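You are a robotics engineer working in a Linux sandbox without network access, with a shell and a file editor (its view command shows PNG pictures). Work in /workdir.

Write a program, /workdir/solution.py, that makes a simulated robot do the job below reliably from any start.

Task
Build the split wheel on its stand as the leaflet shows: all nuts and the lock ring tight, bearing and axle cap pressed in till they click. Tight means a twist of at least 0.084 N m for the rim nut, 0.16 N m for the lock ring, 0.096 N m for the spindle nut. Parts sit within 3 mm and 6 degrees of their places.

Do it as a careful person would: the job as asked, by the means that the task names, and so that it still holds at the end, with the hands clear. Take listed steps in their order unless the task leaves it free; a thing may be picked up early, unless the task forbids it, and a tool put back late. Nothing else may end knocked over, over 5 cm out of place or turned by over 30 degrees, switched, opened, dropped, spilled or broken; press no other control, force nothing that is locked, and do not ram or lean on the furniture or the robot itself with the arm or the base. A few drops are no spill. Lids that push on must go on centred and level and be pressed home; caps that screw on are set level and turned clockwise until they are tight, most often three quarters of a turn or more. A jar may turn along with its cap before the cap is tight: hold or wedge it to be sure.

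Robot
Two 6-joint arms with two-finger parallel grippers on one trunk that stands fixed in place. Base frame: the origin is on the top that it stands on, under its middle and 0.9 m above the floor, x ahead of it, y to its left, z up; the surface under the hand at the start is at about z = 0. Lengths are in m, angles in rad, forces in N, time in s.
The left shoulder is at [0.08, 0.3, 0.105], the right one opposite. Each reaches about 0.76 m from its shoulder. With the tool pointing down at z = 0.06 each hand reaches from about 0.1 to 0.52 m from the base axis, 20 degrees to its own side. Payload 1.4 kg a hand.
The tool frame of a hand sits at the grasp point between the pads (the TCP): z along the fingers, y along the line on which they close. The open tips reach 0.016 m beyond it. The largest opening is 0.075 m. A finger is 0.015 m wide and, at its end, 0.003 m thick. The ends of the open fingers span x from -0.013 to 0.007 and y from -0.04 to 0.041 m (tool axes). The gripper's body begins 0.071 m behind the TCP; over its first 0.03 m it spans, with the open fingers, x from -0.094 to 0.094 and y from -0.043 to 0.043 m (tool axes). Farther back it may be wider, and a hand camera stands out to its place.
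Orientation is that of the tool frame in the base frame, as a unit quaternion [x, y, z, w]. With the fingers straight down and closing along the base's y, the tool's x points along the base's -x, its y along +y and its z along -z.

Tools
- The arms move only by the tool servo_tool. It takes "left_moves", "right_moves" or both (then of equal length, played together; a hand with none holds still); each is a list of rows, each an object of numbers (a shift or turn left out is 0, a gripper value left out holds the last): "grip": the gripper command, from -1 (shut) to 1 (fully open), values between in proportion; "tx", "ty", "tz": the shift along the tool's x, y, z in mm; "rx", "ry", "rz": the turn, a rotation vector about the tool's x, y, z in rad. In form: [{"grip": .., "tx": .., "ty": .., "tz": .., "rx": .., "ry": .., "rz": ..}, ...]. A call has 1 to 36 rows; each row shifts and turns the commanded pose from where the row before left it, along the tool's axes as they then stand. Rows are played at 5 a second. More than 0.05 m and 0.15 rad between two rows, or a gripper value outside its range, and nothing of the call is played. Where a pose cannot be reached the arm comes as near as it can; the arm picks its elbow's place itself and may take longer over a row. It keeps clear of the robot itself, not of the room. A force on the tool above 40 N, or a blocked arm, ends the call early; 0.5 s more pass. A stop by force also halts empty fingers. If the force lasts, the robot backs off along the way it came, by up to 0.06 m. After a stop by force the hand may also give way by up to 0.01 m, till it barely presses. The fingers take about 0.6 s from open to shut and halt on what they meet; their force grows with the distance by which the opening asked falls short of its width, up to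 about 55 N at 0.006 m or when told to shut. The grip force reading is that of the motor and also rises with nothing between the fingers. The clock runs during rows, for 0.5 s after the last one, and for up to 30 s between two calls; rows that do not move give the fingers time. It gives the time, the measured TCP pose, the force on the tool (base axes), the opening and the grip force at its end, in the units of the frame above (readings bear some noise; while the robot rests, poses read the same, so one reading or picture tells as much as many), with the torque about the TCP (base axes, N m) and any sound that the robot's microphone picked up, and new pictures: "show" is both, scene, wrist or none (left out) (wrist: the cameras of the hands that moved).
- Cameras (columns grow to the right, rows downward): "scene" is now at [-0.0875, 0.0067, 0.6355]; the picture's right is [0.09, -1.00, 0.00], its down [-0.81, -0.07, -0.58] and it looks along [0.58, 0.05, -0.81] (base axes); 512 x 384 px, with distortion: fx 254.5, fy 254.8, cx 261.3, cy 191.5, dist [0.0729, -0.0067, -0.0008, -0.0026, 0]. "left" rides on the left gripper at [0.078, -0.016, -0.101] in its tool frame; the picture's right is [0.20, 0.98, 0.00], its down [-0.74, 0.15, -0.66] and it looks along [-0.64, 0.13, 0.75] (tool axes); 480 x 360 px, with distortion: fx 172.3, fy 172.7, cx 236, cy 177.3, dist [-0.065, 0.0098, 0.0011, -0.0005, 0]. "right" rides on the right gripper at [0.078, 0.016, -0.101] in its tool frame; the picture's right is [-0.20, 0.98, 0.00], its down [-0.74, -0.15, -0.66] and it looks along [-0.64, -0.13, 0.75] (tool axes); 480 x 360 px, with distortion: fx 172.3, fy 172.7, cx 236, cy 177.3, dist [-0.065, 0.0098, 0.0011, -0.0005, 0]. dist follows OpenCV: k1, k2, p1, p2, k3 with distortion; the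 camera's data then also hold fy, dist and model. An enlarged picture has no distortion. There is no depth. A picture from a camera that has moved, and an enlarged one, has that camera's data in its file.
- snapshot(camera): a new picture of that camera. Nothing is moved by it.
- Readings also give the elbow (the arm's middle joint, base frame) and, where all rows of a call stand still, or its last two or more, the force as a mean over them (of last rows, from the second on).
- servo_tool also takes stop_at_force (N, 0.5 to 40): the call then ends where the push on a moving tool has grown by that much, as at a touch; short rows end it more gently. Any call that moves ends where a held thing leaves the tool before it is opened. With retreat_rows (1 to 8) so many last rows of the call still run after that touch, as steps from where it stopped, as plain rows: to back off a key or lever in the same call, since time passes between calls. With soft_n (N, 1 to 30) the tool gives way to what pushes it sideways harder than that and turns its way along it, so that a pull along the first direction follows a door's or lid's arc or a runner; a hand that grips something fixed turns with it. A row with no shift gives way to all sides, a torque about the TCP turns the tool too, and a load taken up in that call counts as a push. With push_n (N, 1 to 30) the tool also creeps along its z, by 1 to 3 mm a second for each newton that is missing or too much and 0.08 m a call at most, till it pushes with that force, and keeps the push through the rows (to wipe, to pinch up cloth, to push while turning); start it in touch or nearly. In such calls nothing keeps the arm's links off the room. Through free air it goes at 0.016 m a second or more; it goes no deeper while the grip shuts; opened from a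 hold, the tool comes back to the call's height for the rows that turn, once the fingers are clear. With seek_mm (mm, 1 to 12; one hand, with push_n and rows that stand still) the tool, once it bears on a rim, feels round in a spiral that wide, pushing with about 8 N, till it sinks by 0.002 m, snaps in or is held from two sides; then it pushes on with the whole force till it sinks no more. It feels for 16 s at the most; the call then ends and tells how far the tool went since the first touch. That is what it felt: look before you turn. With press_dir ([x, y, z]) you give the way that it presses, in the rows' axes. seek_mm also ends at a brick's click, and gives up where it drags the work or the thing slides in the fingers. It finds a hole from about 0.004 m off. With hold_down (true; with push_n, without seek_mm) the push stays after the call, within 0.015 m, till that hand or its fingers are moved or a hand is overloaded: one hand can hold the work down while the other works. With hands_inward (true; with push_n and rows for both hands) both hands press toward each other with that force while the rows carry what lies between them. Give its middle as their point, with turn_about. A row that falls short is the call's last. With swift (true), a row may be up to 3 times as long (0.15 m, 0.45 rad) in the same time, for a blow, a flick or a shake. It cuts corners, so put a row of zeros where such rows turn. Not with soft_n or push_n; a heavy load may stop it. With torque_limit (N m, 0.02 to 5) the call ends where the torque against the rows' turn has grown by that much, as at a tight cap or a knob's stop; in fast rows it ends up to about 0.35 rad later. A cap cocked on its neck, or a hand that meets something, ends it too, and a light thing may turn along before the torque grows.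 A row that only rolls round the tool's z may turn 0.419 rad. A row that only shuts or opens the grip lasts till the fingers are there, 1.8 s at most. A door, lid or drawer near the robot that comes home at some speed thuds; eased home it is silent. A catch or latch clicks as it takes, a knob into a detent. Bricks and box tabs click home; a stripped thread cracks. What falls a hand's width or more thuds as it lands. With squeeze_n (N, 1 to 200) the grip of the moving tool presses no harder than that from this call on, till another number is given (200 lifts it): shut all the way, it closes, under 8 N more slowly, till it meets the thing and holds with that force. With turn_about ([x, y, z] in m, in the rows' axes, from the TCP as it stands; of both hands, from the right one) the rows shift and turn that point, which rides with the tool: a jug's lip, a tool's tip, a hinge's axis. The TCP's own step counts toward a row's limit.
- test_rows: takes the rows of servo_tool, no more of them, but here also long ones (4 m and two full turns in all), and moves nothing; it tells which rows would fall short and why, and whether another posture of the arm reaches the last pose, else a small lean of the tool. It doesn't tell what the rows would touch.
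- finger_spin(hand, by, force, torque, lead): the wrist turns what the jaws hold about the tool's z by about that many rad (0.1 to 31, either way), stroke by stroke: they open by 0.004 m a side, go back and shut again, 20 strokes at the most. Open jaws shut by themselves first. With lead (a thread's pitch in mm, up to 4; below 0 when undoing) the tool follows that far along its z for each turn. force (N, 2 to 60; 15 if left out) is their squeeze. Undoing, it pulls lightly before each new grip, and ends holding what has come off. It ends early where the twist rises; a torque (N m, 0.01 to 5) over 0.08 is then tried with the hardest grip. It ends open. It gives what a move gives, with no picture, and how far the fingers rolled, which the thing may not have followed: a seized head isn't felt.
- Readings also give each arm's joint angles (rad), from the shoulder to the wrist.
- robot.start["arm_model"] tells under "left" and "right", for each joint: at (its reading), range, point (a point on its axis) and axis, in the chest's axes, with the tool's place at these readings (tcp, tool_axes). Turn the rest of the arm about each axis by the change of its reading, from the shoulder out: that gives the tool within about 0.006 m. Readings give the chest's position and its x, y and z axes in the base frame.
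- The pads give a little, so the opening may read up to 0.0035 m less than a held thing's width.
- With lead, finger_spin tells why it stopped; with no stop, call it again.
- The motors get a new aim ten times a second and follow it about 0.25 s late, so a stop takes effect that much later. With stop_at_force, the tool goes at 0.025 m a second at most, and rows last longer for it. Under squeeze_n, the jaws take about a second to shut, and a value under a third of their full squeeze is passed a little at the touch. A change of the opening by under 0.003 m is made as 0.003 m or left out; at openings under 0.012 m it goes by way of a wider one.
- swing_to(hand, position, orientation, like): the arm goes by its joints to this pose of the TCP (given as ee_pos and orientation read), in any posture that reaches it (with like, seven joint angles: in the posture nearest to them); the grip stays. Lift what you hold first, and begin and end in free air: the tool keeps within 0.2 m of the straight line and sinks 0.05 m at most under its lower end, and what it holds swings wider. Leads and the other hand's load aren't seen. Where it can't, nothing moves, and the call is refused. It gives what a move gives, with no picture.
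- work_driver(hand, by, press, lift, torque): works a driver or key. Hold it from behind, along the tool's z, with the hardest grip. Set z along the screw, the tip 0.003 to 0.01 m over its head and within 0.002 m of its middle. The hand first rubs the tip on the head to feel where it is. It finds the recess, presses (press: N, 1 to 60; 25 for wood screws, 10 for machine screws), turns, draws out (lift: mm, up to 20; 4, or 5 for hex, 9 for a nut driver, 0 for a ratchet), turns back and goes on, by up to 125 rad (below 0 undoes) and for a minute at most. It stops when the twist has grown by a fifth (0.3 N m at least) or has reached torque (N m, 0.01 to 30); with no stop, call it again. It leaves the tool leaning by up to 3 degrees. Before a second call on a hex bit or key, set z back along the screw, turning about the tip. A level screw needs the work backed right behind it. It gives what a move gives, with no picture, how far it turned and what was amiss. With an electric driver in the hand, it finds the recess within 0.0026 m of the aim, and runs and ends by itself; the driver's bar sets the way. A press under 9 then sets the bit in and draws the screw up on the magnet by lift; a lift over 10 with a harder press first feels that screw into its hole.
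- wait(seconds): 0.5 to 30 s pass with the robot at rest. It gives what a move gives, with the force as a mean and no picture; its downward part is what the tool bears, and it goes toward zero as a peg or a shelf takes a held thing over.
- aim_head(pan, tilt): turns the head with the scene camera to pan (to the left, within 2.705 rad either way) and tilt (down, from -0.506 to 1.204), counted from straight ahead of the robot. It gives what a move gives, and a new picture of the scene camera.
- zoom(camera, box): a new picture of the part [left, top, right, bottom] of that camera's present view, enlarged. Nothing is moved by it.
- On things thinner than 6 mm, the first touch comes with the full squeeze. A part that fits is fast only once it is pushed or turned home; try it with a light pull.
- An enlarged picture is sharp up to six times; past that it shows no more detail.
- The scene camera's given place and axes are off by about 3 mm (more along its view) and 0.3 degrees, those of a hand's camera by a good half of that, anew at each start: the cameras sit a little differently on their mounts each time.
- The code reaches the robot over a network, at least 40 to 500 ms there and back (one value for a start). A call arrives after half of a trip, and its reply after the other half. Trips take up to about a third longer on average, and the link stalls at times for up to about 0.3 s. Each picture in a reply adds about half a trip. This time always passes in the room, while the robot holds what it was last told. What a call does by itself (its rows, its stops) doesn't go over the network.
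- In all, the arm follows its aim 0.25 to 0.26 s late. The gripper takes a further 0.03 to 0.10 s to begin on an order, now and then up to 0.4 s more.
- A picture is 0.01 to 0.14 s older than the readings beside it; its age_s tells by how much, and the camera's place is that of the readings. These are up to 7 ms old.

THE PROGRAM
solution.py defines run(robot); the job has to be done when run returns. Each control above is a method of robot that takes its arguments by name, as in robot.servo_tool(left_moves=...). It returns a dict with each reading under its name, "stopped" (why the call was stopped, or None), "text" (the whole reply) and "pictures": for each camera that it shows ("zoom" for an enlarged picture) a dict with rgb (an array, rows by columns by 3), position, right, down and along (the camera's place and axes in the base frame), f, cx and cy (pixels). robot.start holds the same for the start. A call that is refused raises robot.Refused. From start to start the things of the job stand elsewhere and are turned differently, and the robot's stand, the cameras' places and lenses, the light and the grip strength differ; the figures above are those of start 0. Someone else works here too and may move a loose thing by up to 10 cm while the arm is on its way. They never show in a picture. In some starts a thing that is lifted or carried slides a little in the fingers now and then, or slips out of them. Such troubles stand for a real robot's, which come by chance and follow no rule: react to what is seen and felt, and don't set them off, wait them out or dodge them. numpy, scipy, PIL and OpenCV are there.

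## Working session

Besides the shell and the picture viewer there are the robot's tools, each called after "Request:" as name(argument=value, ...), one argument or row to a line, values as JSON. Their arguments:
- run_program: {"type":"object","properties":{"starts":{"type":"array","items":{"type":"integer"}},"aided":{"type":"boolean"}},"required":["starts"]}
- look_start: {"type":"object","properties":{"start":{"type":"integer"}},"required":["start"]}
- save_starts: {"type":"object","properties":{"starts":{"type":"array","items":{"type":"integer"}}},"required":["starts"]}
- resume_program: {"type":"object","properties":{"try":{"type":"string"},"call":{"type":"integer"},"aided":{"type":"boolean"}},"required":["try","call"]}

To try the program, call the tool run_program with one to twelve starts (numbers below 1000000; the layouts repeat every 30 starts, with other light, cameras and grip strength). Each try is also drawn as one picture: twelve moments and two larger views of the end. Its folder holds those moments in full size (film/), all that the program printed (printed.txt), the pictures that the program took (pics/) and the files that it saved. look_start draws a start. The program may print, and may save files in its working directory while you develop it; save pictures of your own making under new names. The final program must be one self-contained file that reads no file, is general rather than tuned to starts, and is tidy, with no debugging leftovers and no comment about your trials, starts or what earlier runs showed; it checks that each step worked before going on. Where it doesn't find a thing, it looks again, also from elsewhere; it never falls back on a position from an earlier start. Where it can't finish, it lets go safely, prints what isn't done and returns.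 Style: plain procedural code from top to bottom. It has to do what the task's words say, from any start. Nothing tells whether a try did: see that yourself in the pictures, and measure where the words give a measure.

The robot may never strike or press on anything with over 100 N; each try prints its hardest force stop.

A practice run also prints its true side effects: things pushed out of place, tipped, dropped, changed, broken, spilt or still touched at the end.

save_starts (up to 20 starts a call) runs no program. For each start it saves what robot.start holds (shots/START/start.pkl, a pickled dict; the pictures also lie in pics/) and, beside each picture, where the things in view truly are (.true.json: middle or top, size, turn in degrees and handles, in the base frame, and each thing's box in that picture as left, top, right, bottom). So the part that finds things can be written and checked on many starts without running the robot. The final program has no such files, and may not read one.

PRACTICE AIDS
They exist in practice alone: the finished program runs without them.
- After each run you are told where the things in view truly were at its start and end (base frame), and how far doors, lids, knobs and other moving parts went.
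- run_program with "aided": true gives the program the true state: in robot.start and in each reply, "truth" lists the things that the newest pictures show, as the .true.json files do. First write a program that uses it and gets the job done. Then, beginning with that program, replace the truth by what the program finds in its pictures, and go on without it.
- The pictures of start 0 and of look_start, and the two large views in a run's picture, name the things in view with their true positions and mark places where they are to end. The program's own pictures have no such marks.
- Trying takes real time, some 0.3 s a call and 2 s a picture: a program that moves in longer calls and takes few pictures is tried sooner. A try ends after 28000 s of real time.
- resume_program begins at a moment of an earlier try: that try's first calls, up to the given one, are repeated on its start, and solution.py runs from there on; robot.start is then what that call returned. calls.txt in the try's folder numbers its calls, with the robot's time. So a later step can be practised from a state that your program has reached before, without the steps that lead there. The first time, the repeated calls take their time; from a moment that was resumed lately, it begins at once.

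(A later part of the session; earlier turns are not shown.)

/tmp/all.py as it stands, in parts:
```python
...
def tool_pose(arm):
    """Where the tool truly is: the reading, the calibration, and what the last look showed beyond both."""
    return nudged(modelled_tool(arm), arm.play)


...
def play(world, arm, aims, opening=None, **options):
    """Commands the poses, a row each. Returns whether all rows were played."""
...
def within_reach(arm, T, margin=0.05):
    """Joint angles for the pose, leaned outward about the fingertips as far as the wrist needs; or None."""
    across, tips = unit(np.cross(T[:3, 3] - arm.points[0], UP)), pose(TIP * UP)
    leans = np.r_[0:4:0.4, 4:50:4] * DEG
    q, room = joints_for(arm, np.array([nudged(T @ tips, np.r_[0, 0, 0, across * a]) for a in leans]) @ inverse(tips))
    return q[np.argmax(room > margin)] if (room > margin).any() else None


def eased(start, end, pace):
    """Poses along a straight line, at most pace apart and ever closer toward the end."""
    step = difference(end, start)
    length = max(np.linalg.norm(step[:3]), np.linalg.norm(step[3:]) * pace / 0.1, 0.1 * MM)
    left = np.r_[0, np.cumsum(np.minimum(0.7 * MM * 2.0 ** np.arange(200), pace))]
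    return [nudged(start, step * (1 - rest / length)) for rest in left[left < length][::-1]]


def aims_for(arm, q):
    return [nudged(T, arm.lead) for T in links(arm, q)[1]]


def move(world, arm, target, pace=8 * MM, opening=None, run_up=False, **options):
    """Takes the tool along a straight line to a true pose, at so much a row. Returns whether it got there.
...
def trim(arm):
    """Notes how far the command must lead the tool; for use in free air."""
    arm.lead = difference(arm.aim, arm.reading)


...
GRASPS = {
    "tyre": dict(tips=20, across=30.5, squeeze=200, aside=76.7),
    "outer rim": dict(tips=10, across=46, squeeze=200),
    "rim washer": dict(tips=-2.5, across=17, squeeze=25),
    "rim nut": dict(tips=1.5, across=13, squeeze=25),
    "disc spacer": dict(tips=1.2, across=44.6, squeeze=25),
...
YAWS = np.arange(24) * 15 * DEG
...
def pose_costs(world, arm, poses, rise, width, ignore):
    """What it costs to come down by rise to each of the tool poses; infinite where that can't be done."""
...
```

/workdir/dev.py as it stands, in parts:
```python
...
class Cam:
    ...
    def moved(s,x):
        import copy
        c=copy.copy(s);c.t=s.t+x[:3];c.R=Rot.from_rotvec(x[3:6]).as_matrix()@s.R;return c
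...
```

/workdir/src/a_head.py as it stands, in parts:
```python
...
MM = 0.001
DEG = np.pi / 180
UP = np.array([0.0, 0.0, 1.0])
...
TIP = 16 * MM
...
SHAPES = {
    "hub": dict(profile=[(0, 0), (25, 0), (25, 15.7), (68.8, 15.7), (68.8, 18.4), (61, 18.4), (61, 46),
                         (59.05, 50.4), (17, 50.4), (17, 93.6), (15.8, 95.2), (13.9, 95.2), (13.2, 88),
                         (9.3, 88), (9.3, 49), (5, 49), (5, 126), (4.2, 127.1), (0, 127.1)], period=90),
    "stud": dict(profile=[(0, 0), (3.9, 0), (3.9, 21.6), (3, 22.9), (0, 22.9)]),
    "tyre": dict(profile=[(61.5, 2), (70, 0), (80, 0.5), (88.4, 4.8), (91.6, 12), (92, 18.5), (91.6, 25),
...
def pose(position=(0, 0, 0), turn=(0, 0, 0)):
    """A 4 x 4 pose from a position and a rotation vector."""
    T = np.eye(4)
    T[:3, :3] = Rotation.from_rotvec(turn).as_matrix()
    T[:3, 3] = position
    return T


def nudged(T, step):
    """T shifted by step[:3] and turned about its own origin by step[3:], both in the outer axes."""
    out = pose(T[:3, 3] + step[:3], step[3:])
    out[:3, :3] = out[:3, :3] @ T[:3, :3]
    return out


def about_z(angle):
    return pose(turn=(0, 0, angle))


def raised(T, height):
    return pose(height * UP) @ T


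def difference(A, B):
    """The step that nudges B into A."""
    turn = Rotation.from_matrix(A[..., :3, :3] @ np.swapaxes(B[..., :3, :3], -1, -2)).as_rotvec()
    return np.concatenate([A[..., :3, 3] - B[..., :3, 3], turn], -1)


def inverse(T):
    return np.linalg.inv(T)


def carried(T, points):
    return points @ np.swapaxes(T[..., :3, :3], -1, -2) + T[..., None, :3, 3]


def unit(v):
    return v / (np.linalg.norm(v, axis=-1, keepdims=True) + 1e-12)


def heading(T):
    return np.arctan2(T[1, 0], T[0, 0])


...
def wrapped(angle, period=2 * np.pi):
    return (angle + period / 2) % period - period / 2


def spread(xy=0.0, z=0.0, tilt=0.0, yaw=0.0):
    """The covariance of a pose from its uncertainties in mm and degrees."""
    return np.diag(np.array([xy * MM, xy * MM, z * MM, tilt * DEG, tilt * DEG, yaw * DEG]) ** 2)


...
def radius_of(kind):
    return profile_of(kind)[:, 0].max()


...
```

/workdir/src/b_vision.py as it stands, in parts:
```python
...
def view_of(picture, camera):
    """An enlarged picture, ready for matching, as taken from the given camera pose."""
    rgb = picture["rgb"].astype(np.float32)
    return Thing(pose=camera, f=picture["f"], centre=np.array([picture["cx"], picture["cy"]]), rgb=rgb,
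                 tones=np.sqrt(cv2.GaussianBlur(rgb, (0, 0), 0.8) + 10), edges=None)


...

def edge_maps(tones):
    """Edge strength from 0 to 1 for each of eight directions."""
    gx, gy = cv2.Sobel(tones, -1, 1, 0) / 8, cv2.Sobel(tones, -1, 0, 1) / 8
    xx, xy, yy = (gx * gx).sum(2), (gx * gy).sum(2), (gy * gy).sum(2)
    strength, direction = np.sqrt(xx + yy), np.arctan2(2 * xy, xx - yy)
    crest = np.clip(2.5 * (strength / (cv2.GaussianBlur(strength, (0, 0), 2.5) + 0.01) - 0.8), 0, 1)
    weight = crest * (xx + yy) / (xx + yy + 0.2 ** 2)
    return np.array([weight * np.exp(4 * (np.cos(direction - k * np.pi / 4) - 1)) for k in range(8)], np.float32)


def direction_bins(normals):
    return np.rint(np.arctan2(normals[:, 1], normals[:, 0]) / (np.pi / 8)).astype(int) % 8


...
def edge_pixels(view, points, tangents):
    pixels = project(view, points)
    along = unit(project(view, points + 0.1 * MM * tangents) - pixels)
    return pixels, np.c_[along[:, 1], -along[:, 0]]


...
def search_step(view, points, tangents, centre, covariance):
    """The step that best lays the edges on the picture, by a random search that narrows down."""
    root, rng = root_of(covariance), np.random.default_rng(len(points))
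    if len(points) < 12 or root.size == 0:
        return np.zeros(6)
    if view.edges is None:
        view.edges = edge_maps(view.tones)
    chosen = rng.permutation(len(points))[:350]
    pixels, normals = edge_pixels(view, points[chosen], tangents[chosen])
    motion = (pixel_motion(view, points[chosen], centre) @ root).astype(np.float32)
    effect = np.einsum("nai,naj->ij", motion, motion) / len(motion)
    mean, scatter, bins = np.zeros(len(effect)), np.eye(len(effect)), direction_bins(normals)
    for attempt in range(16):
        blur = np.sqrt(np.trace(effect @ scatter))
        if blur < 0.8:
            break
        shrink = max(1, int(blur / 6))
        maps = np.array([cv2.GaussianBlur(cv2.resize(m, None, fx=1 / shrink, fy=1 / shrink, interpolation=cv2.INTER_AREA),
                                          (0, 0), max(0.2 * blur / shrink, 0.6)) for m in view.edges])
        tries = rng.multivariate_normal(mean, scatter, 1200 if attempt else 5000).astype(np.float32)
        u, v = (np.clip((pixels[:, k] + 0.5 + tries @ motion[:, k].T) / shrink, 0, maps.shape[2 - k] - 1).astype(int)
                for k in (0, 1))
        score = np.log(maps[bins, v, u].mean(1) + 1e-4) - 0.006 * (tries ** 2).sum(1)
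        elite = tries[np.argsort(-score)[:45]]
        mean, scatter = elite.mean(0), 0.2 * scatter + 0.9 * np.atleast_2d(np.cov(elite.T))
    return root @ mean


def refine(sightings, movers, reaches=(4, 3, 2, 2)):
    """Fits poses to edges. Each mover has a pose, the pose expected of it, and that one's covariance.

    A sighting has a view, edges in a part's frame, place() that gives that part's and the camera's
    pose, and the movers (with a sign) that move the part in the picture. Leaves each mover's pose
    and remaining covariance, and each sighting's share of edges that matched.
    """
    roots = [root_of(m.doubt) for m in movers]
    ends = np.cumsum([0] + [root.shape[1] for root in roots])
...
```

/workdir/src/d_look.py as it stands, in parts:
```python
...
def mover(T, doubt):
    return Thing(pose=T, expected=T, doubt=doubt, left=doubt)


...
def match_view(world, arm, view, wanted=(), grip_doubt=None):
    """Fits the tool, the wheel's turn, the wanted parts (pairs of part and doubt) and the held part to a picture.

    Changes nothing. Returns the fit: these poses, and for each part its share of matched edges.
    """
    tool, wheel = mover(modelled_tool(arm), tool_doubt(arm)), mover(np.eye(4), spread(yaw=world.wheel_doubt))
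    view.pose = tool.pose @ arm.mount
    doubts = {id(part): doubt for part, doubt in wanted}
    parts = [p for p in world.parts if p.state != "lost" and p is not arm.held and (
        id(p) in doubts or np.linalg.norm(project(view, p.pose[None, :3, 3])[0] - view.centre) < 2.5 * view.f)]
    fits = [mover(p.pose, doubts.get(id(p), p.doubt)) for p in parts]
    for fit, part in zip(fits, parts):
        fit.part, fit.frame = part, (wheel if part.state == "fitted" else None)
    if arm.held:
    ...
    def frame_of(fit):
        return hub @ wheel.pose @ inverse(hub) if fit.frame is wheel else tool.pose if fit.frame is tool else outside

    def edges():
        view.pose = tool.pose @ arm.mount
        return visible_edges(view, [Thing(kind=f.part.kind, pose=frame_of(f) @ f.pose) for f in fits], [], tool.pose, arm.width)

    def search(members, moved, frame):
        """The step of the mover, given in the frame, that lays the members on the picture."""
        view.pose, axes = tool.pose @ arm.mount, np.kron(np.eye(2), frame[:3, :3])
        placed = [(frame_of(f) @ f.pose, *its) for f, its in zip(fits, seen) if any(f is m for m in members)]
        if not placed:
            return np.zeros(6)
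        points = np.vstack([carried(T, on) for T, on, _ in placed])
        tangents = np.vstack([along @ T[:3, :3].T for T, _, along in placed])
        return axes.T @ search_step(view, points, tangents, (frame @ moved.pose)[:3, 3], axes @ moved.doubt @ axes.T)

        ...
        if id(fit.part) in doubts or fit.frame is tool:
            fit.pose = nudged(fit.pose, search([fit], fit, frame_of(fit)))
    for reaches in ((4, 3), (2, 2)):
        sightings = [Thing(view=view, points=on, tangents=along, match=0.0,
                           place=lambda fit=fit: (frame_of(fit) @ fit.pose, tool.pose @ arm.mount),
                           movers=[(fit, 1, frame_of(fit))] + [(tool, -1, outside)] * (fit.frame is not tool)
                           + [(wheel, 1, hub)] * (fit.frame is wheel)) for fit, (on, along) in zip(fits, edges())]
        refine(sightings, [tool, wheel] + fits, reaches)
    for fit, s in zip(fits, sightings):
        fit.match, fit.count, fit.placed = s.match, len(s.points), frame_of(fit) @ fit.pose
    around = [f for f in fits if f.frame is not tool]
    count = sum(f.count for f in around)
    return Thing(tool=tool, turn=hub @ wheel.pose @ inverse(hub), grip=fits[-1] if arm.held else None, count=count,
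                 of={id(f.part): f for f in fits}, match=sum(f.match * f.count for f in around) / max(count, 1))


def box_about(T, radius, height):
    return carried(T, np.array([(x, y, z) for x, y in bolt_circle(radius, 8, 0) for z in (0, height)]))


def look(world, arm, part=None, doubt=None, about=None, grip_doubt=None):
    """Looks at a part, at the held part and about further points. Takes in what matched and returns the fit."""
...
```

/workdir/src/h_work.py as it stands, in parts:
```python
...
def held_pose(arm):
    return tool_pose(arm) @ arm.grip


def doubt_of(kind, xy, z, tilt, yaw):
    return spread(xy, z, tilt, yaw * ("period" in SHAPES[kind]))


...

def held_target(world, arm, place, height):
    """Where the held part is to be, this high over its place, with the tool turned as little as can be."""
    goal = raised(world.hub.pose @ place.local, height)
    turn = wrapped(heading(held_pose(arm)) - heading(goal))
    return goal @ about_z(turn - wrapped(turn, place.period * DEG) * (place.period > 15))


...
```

```bash
cd /workdir && python3 - <<'EOF'
import re
s=open('src/b_vision.py').read()
s=s.replace('''def refine(sightings''','''def edge_support(view, pixels, bins, blur):
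    """The mean edge strength under rows of pixels, each in its direction."""
    if blur not in view.blurred:
        view.blurred[blur] = np.array([cv2.GaussianBlur(m, (0, 0), blur) for m in edges_of(view)])
    maps = view.blurred[blur]
    u, v = (np.clip(pixels[..., k] + 0.5, 0, maps.shape[2 - k] - 1).astype(int) for k in (0, 1))
    return maps[bins, v, u].mean(-1)


def search_turn(view, T, points, tangents, doubt):
    """The turn about the axis of T that best lays holes, studs and corners on the picture."""
    points, tangents = carried(inverse(T), points), tangents @ T[:3, :3]
    telling = np.abs((unit(np.cross(UP, points)) * tangents).sum(1)) < 0.85
    telling &= np.hypot(points[:, 0], points[:, 1]) > 6 * MM
    if telling.sum() < 8 or doubt < 1.2 * DEG:
        return 0.0
    angles, scores = np.linspace(-1, 1, 121) * min(3 * doubt, 45 * DEG), []
    for angle in angles:
        turned = T @ about_z(angle)
        pixels, normals = edge_pixels(view, carried(turned, points[telling]), tangents[telling] @ turned[:3, :3].T)
        scores.append(edge_support(view, pixels, direction_bins(normals), 1.2) * np.exp(-0.02 * (angle / doubt) ** 2))
    return angles[np.argmax(scores)]


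def refine(sightings''')
s=s.replace("edges=None)","edges=None, blurred={})")
s=s.replace('''def edge_maps(tones):
    """Edge strength from 0 to 1 for each of eight directions."""
    gx, gy = cv2.Sobel(tones, -1, 1, 0) / 8, cv2.Sobel(tones, -1, 0, 1) / 8
    xx, xy, yy = (gx * gx).sum(2), (gx * gy).sum(2), (gy * gy).sum(2)
    strength, direction = np.sqrt(xx + yy), np.arctan2(2 * xy, xx - yy)
    crest = np.clip(2.5 * (strength / (cv2.GaussianBlur(strength, (0, 0), 2.5) + 0.01) - 0.8), 0, 1)
    weight = crest * (xx + yy) / (xx + yy + 0.2 ** 2)
    return np.array([weight * np.exp(4 * (np.cos(direction - k * np.pi / 4) - 1)) for k in range(8)], np.float32)
''','''def edges_of(view):
    """Edge strength from 0 to 1 for each of eight directions."""
    if view.edges is None:
        gx, gy = cv2.Sobel(view.tones, -1, 1, 0) / 8, cv2.Sobel(view.tones, -1, 0, 1) / 8
        xx, xy, yy = (gx * gx).sum(2), (gx * gy).sum(2), (gy * gy).sum(2)
        strength, direction = np.sqrt(xx + yy), np.arctan2(2 * xy, xx - yy)
        crest = np.clip(2.5 * (strength / (cv2.GaussianBlur(strength, (0, 0), 2.5) + 0.01) - 0.8), 0, 1)
        weight = crest * (xx + yy) / (xx + yy + 0.2 ** 2)
        view.edges = np.array([weight * np.exp(4 * (np.cos(direction - k * np.pi / 4) - 1)) for k in range(8)], np.float32)
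    return view.edges
''')
s=s.replace('''    if view.edges is None:
        view.edges = edge_maps(view.tones)
''','')
s=s.replace("for m in view.edges])","for m in edges_of(view)])")
open('src/b_vision.py','w').write(s)

s=open('src/d_look.py').read()
old=s[s.index("    def search(members"):s.index("    for fit, s in zip(fits, sightings):")]
new='''    def gathered(members):
        view.pose = tool.pose @ arm.mount
        placed = [(frame_of(f) @ f.pose, *its) for f, its in zip(fits, seen) if any(f is m for m in members)]
        return (np.vstack([np.zeros((0, 3))] + [carried(T, on) for T, on, _ in placed]),
                np.vstack([np.zeros((0, 3))] + [along @ T[:3, :3].T for T, _, along in placed]))

    def search(members, moved, frame):
        """The step of the mover, given in the frame, that lays the members on the picture."""
        axes = np.kron(np.eye(2), frame[:3, :3])
        return axes.T @ search_step(view, *gathered(members), (frame @ moved.pose)[:3, 3], axes @ moved.doubt @ axes.T)

    def turn(members, moved, frame):
        doubt = np.sqrt(moved.pose[:3, 2] @ moved.doubt[3:, 3:] @ moved.pose[:3, 2])
        moved.pose = moved.pose @ about_z(search_turn(view, frame @ moved.pose, *gathered(members), doubt))

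    def fit_edges(reaches):
        sightings = [Thing(view=view, points=on, tangents=along, match=0.0,
                           place=lambda fit=fit: (frame_of(fit) @ fit.pose, tool.pose @ arm.mount),
                           movers=[(fit, 1, frame_of(fit))] + [(tool, -1, outside)] * (fit.frame is not tool)
                           + [(wheel, 1, hub)] * (fit.frame is wheel)) for fit, (on, along) in zip(fits, edges())]
        refine(sightings, [tool, wheel] + fits, reaches)
        return sightings

    seen = edges()
    free = [fit for fit in fits if id(fit.part) in doubts or fit.frame is tool]
    tool.pose = nudged(tool.pose, -search([f for f in fits if f.frame is not tool], tool, outside))
    for fit in free:
        fit.pose = nudged(fit.pose, search([fit], fit, frame_of(fit)))
    fit_edges((4, 3))
    turn([f for f in fits if f.frame is wheel], wheel, hub)
    for fit in free:
        if "period" in SHAPES[fit.part.kind]:
            turn([fit], fit, frame_of(fit))
    sightings = fit_edges((2.5, 2, 2))
'''
s=s.replace(old,new)
s=s.replace('''mover(np.eye(4), spread(yaw=world.wheel_doubt))''','''mover(np.eye(4), spread(yaw=world.wheel_doubt))''')
open('src/d_look.py','w').write(s)
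EOF
cat /tmp/t6.py
```

```text
exec(open('/workdir/dv.py').read())
ims=[]
for f in ['009_start2/v0049','009_start2/v0053','009_start2/v0059','009_start3/v0049','009_start3/v0057','009_start3/v0075','009_start2/v0010','009_start2/v0020','009_start0/v0060']:
    world,arm,view,wanted,gd=load_view(f'/workdir/runs/{f}.pkl')
    world.hub.state='fitted'
    if 'start3' in f:
        wanted=[(p,d+spread(yaw=6)) for p,d in wanted]
        if gd is not None: gd=gd+spread(yaw=6)
    if f.endswith('60'): gd=spread(3,3,6,12)
    t=time.time();fit=match_view(world,arm,view,wanted,gd)
    g=fit.grip or fit.of[id(wanted[0][0])]
    print(f,'%.2f %.2f'%(fit.match,g.match),g.count,mmdeg(difference(g.pose,g.expected)),'%.1fs'%(time.time()-t))
    ims.append(draw(view,fit,arm))
tile(ims,3)
```

```bash
cd /workdir && python3 /tmp/t6.py
```

```text
009_start2/v0049 0.77 0.78 359 [-0.31  0.31  0.2   0.    0.    0.  ] 0.3s
009_start2/v0053 0.75 0.74 407 [-0.17 -0.31  0.23  0.    0.    0.  ] 0.2s
009_start2/v0059 0.85 0.74 343 [-0.31  0.14  0.29  0.13 -1.06 -0.  ] 0.3s
009_start3/v0049 0.81 0.82 427 [ 0.06  0.33  0.09  0.    0.   -5.93] 0.3s
009_start3/v0057 0.82 0.84 506 [ 0.05  0.08 -1.11  0.17 -0.33 -6.  ] 0.2s
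009_start3/v0075 0.83 0.81 472 [-0.06  0.16 -0.75  0.04  0.35 -0.62] 0.3s
009_start2/v0010 0.91 0.90 175 [-0.69  0.06 -0.13  0.    0.    0.  ] 0.2s
009_start2/v0020 0.86 0.95 150 [ 0.22  1.06  0.06 -1.24  0.05 -0.  ] 0.1s
009_start0/v0060 0.80 0.86 421 [-1.46 -0.56  4.53  5.77  0.8   7.82] 0.4s
```

View /tmp/m.png

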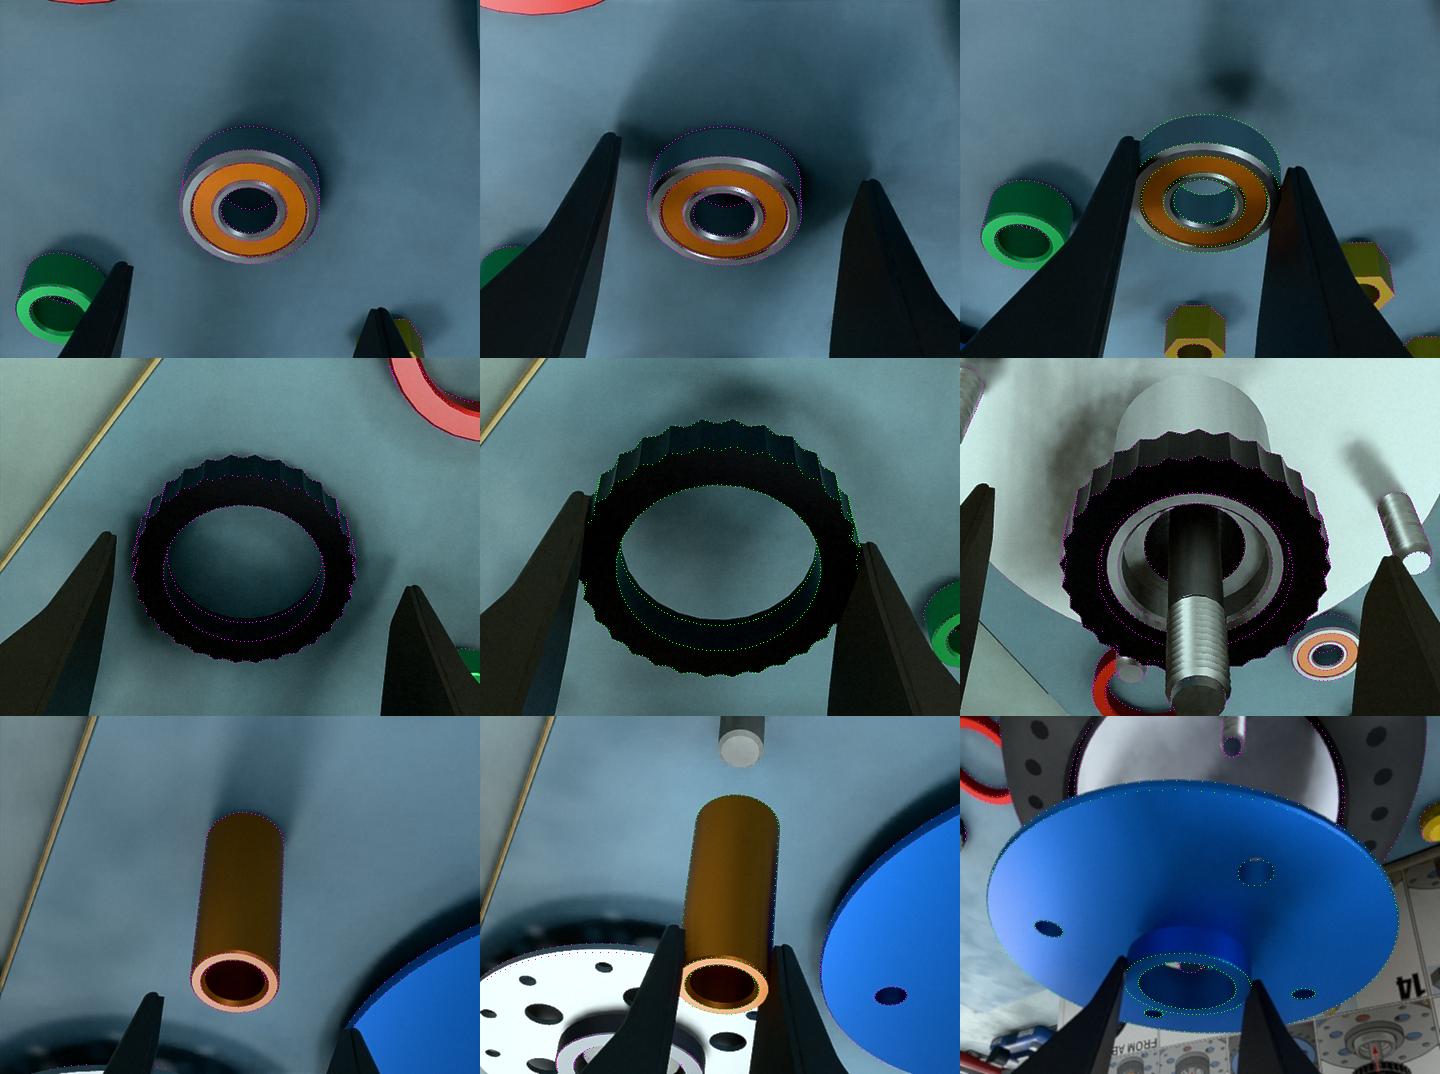

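```bash
cd /workdir && python3 - <<'EOF'
s=open('src/h_work.py').read()
s=s[:s.index("def held_target")]
s+='''def seat_of(world, place):
    return world.hub.pose @ place.local


def held_target(world, arm, place, height):
    """Where the held part is to be, this high over its place, with the tool turned as little as can be."""
    goal = raised(seat_of(world, place), height)
    turn = wrapped(heading(held_pose(arm)) - heading(goal))
    return goal @ about_z(turn - wrapped(turn, place.period * DEG) * (place.period > 15))


def look_at_place(world, arm, place, height):
    about = box_about(held_target(world, arm, place, height - 15 * MM), max(radius_of(arm.held.kind), 20 * MM), 15 * MM)
    return look(world, arm, about=about, grip_doubt=doubt_of(arm.held.kind, 0.5, 0.4, 0.8, 1.5))


def line_up(world, arm, place, height, tolerance):
    """Brings the held part over its place in free air, looking till it is there. Returns whether it is held."""
    for attempt in range(5):
        if not look_at_place(world, arm, place, height).holding:
            return False
        target = held_target(world, arm, place, height)
        miss = difference(target, held_pose(arm))
        if attempt == 4 or (np.hypot(miss[0], miss[1]) < tolerance * (1 + attempt / 4) and abs(miss[2]) < 2.5 * MM
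                            and np.abs(miss[3:]).max() < tolerance * 30 * (1 + attempt / 4)):
            break
        trim(arm)
        move(world, arm, target @ inverse(arm.grip), run_up=miss[2] > -8 * MM)
    return True


def feel_round(world, arm, shift, radius, twist):
    """Shifts the command and leads it round in a spiral, twisting the held part to and fro."""
    aims = []
    for k in range(1, 21):
        size, angle = min(k / 10, 1, (20 - k) / 2), k * np.pi / 4
        step = shift * min(k / 3, 1) + size * np.r_[radius * np.cos(angle), radius * np.sin(angle), 0, 0, 0, twist * np.sin(angle / 2)]
        aims.append(nudged(arm.aim @ arm.grip, step) @ inverse(arm.grip))
    play(world, arm, aims)


def sink_to(world, arm, place, height, beyond):
    """Lowers the held part under a height, feeling for the way where it catches. Returns whether it got there."""
    move(world, arm, held_target(world, arm, place, height - beyond) @ inverse(arm.grip), 4 * MM)
    for radius in (2.5 * MM, 4 * MM, None):
        if not look_at_place(world, arm, place, height).holding:
            return False
        miss = difference(held_target(world, arm, place, height), held_pose(arm))
        if miss[2] > 0:
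            return True
        if radius:
            feel_round(world, arm, miss * [1, 1, 0, 1, 1, 1] - np.r_[1.5 * MM * UP, 0, 0, 0], radius, radius * 15)
    return False


def thread_on(world, arm, place):
    """Takes the held part down over each tight entry of its place. Returns whether it passed them all."""
    for gate in place.gates:
        for attempt in range(3):
            if not line_up(world, arm, place, gate + 3.5 * MM, 0.7 * MM):
                return False
            trim(arm)
            if sink_to(world, arm, place, gate - 2.5 * MM, 4.5 * MM):
                break
            move(world, arm, held_target(world, arm, place, gate + 8 * MM) @ inverse(arm.grip))
        else:
            return False
    return True


def let_go(world, arm, clear):
    """Opens the fingers a little and lifts their tips to the given height."""
    part = arm.held
    part.pose, arm.held, arm.lead = held_pose(arm), None, np.zeros(6)
    move(world, arm, tool_pose(arm), opening=GRASPS[part.kind]["across"] * MM + 7 * MM)
    rise_to(world, arm, clear)


def rise_to(world, arm, clear):
    T = tool_pose(arm)
    move(world, arm, raised(T, max(clear + TIP - T[2, 3], 8 * MM)))
'''
open('src/h_work.py','w').write(s)
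open('src/i_fasten.py','w').write('''

# ---------------------------------------------------------------- screwing and pressing

def swing(world, arm, start, grasp, angle, sink, pace, opening=None, **options):
    """Turns the tool about the axis of the start pose while it sinks. Returns whether all of it was played."""
    shares = np.linspace(0, 1, int(abs(angle) / pace) + 2)[1:]
    shares = np.r_[0, shares] if opening is None else np.r_[0, 0, 0, shares, 1]
    targets = [nudged(raised(start, -sink * share) @ about_z(angle * share) @ grasp, -arm.play) for share in shares]
    q = [within_reach(arm, T, 0.015) for T in targets]
    if any(joints is None for joints in q):
        return False
    aims = aims_for(arm, np.array(q))
    return play(world, arm, eased(arm.aim, aims[0], 8 * MM)[-1:] + aims[1:], opening, swift=pace > 0.14, **options)


def pressing_pose(world, arm, top, width, ignore):
    """The cost and the tool's pose for pressing on a top with the two fingertips, as upright as can be."""
    best = np.inf, None
    for pitch in np.array([2, 6, 10, 15, 20, 26]) * DEG:
        T = pose(turn=(0, np.pi - pitch, 0))
        corners = carried(T, np.array([(7, 0, 16), (-5, 0, 16)]) * MM)
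        T[:3, 3] = -corners[np.argmin(corners[:, 2])] * [min(pitch / (6 * DEG), 1), 0, 1]
        poses = np.array([pose(top) @ about_z(yaw) @ T for yaw in YAWS])
        costs = pose_costs(world, arm, poses, 12 * MM, width, ignore) + 6 * pitch
        if costs.min() < best[0]:
            best = costs.min(), poses[np.argmin(costs)]
    return best
''')
EOF
python3 - <<'EOF'
exec(open('/workdir/dv.py').read())
T=pose(turn=(0,np.pi-0.3,0));print(carried(T,np.array([(7,0,16),(-5,0,16),(78,0,-101)])))
EOF
grep -n "move \|travel " runs/009_start0/log.txt | head -40
```

```text
[[  -1.96    0.    -17.35]
 [   9.51    0.    -13.81]
 [-104.36    0.     73.44]]
2:   1    4.6 travel right [ 170. -470.  170.] miss [ 0.2  -0.4  -1.    0.03  0.01 -0.16]  0.6s
5:   3    8.7 travel left [170. 470. 150.] miss [ 0.3  -0.4  -0.3  -0.03  0.01  0.16]  0.5s
8:   5   13.3 travel left [270. 270. 150.] miss [-1.1  -1.   -0.1  -0.02 -0.12 -0.34]  0.4s
11:   7   16.4 travel left [250. 140. 170.] miss [ 1.08  0.07  1.53  0.14 -0.04 -0.08]  0.4s
16:   9   21.6 travel left [304.15 368.09  76.  ] miss [-1.84  1.53 -3.77 -0.03  0.16  0.52]  0.4s
19:  11   23.3 move [ -3.3    2.54 -19.7   -0.23   0.21   0.51] miss [-0.96 -0.68  0.02 -0.45  0.31 -0.17] lag [-0.98 -0.69 -0.05] 
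22:  13   24.9 move [ -0.95  -0.74 -15.39  -0.32   0.4   -0.22] miss [ 0.08 -0.31  0.38  0.11 -0.23 -0.12] lag [-0.87 -1.03  0.38] 
25:  15   26.0 move [-0.27 -0.64  0.39  0.17 -0.17 -0.17] miss [ 0.73 -0.06  0.88  0.29 -0.26 -0.06] lag [-0.09 -1.12  1.31] 
27:  16   26.8 move [ 0.73 -0.06  0.88  0.29 -0.26 -0.06] miss [-0.23 -0.6   0.24 -0.21  0.01 -0.05] lag [-0.32 -1.7   1.54] 
29:  17   27.6 move [-0.23 -0.6   0.24 -0.21  0.01 -0.05] miss [-0.24  0.2   0.52 -0.09 -0.09 -0.06] lag [-0.55 -1.48  2.07] 
32:  19   31.2 move [ 0.  0. 31.  0.  0.  0.] miss [ 1.41 -2.7   7.63 -0.95 -0.81 -0.09] lag [ 1.14 -4.4   9.16] 
36:  21   38.2 travel left [289.73 164.23 177.1 ] miss [-0.17 -5.79  7.75 -2.07 -0.85  0.09]  0.6s
39:  23   39.7 move [-1.14 -8.15  8.19 -2.17 -0.68  0.1 ] miss [-1.34 -0.9   0.84 -0.77 -0.16 -0.14] lag [-1.33 -0.89  0.87] 
42:  25   41.0 move [-1.14 -1.02  0.9  -0.8  -0.12 -0.09] miss [-0.42 -0.19 -1.43  0.07  0.33 -0.1 ] lag [-1.75 -1.08 -0.59] 
45:  27   44.9 move [  0.39   0.04 -81.24   0.17   0.21  -0.04] miss [ 1.41  1.82 -1.61  0.27 -0.06  0.39] lag [-0.35  0.77 -2.23] 
48:  29   46.2 move [ 0.63  0.99 -1.66  0.13 -0.02  0.15] miss [ 0.49  0.98  1.    0.04 -0.26  0.03] lag [ 0.17  1.77 -1.21] 
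51:  31   47.6 move [ 0.72  0.95  0.64  0.05 -0.33  0.08] miss [ 0.02 -0.23  0.74 -0.08 -0.12 -0.15] lag [ 0.21  1.54 -0.44] 
54:  33   49.0 move [ 0.84  0.57  1.48 -0.09 -0.11 -0.02] miss [ 1.35  0.06  1.78 -0.07 -0.22 -0.02] lag [1.57 1.64 1.35] 
57:  35   50.4 move [ 0.92  0.21  1.51 -0.03 -0.21 -0.05] miss [-0.37  0.85 -0.67  0.05  0.02 -0.05] lag [1.2  2.5  0.67] 
60:  37   51.6 move [-0.45  0.72 -0.92  0.05  0.01 -0.06] miss [-0.82 -0.24 -0.83  0.07  0.01 -0.06] lag [ 0.35  2.21 -0.15] 
63:  39   53.0 move [-0.71 -0.25 -0.82  0.04  0.01 -0.07] miss [-0.73 -0.26 -0.82  0.04  0.02 -0.07] lag [-0.38  1.91 -0.97] 
67:  40   54.2 move [-0.73 -0.26 -7.32  0.04  0.02 -0.07] miss [ 0.29  0.05 -0.31  0.01  0.24  0.17] lag [-0.1   1.96 -1.3 ] 
71:  42   56.3 move [ -0.45  -0.77 -15.17  -0.13   0.2    0.04] miss [ 0.49  0.63 -1.43 -0.05  0.44  0.14] lag [ 0.09  2.56 -2.46] 
76:  45   60.7 move [ 0.    0.   80.09  0.    0.    0.  ] miss [-0.61  3.69 -6.6   2.47  1.55  0.03] lag [-1.07  5.47 -7.81] 
82:  47   66.9 travel left [ 347.97 -173.97   59.45] miss [ -0.43   8.33 -19.22   2.54   1.27   0.33]  0.5s
85:  49   69.4 move [ -1.13   6.98 -35.62   2.53   1.55   0.54] miss [ 0.99  1.57 -2.96  0.25  0.17  0.05] lag [ 0.99  1.49 -3.04] 
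88:  51   70.8 move [ 1.27  2.35 -8.74  0.15  0.19  0.2 ] miss [-0.04  0.06  0.51  0.04  0.2   0.12] lag [ 0.93  1.57 -2.56] 
91:  53   72.0 move [1.52 1.22 0.44 0.01 0.16 0.24] miss [ 1.48  0.43  1.08 -0.14 -0.04 -0.02] lag [ 2.45  2.05 -1.49] 
93:  54   72.8 move [ 1.48  0.43  1.08 -0.14 -0.04 -0.02] miss [-2.45 -0.96 -0.57  0.02  0.11 -0.38] lag [-0.03  1.02 -2.02] 
95:  55   73.6 move [-2.45 -0.96 -0.57  0.02  0.11 -0.38] miss [-0.74  0.1  -0.54  0.2  -0.19 -0.05] lag [-0.82  1.1  -2.55] 
98:  57   76.7 move [ 0.   0.  22.2  0.   0.   0. ] miss [ 1.93 -6.2  10.15 -1.85 -1.12 -0.2 ] lag [ 1.95 -4.85  8.5 ] 
102:  59   84.2 travel left [311.    95.06 171.29] miss [ 3.85 -4.22  8.48 -1.58 -1.76  0.04]  0.6s
```

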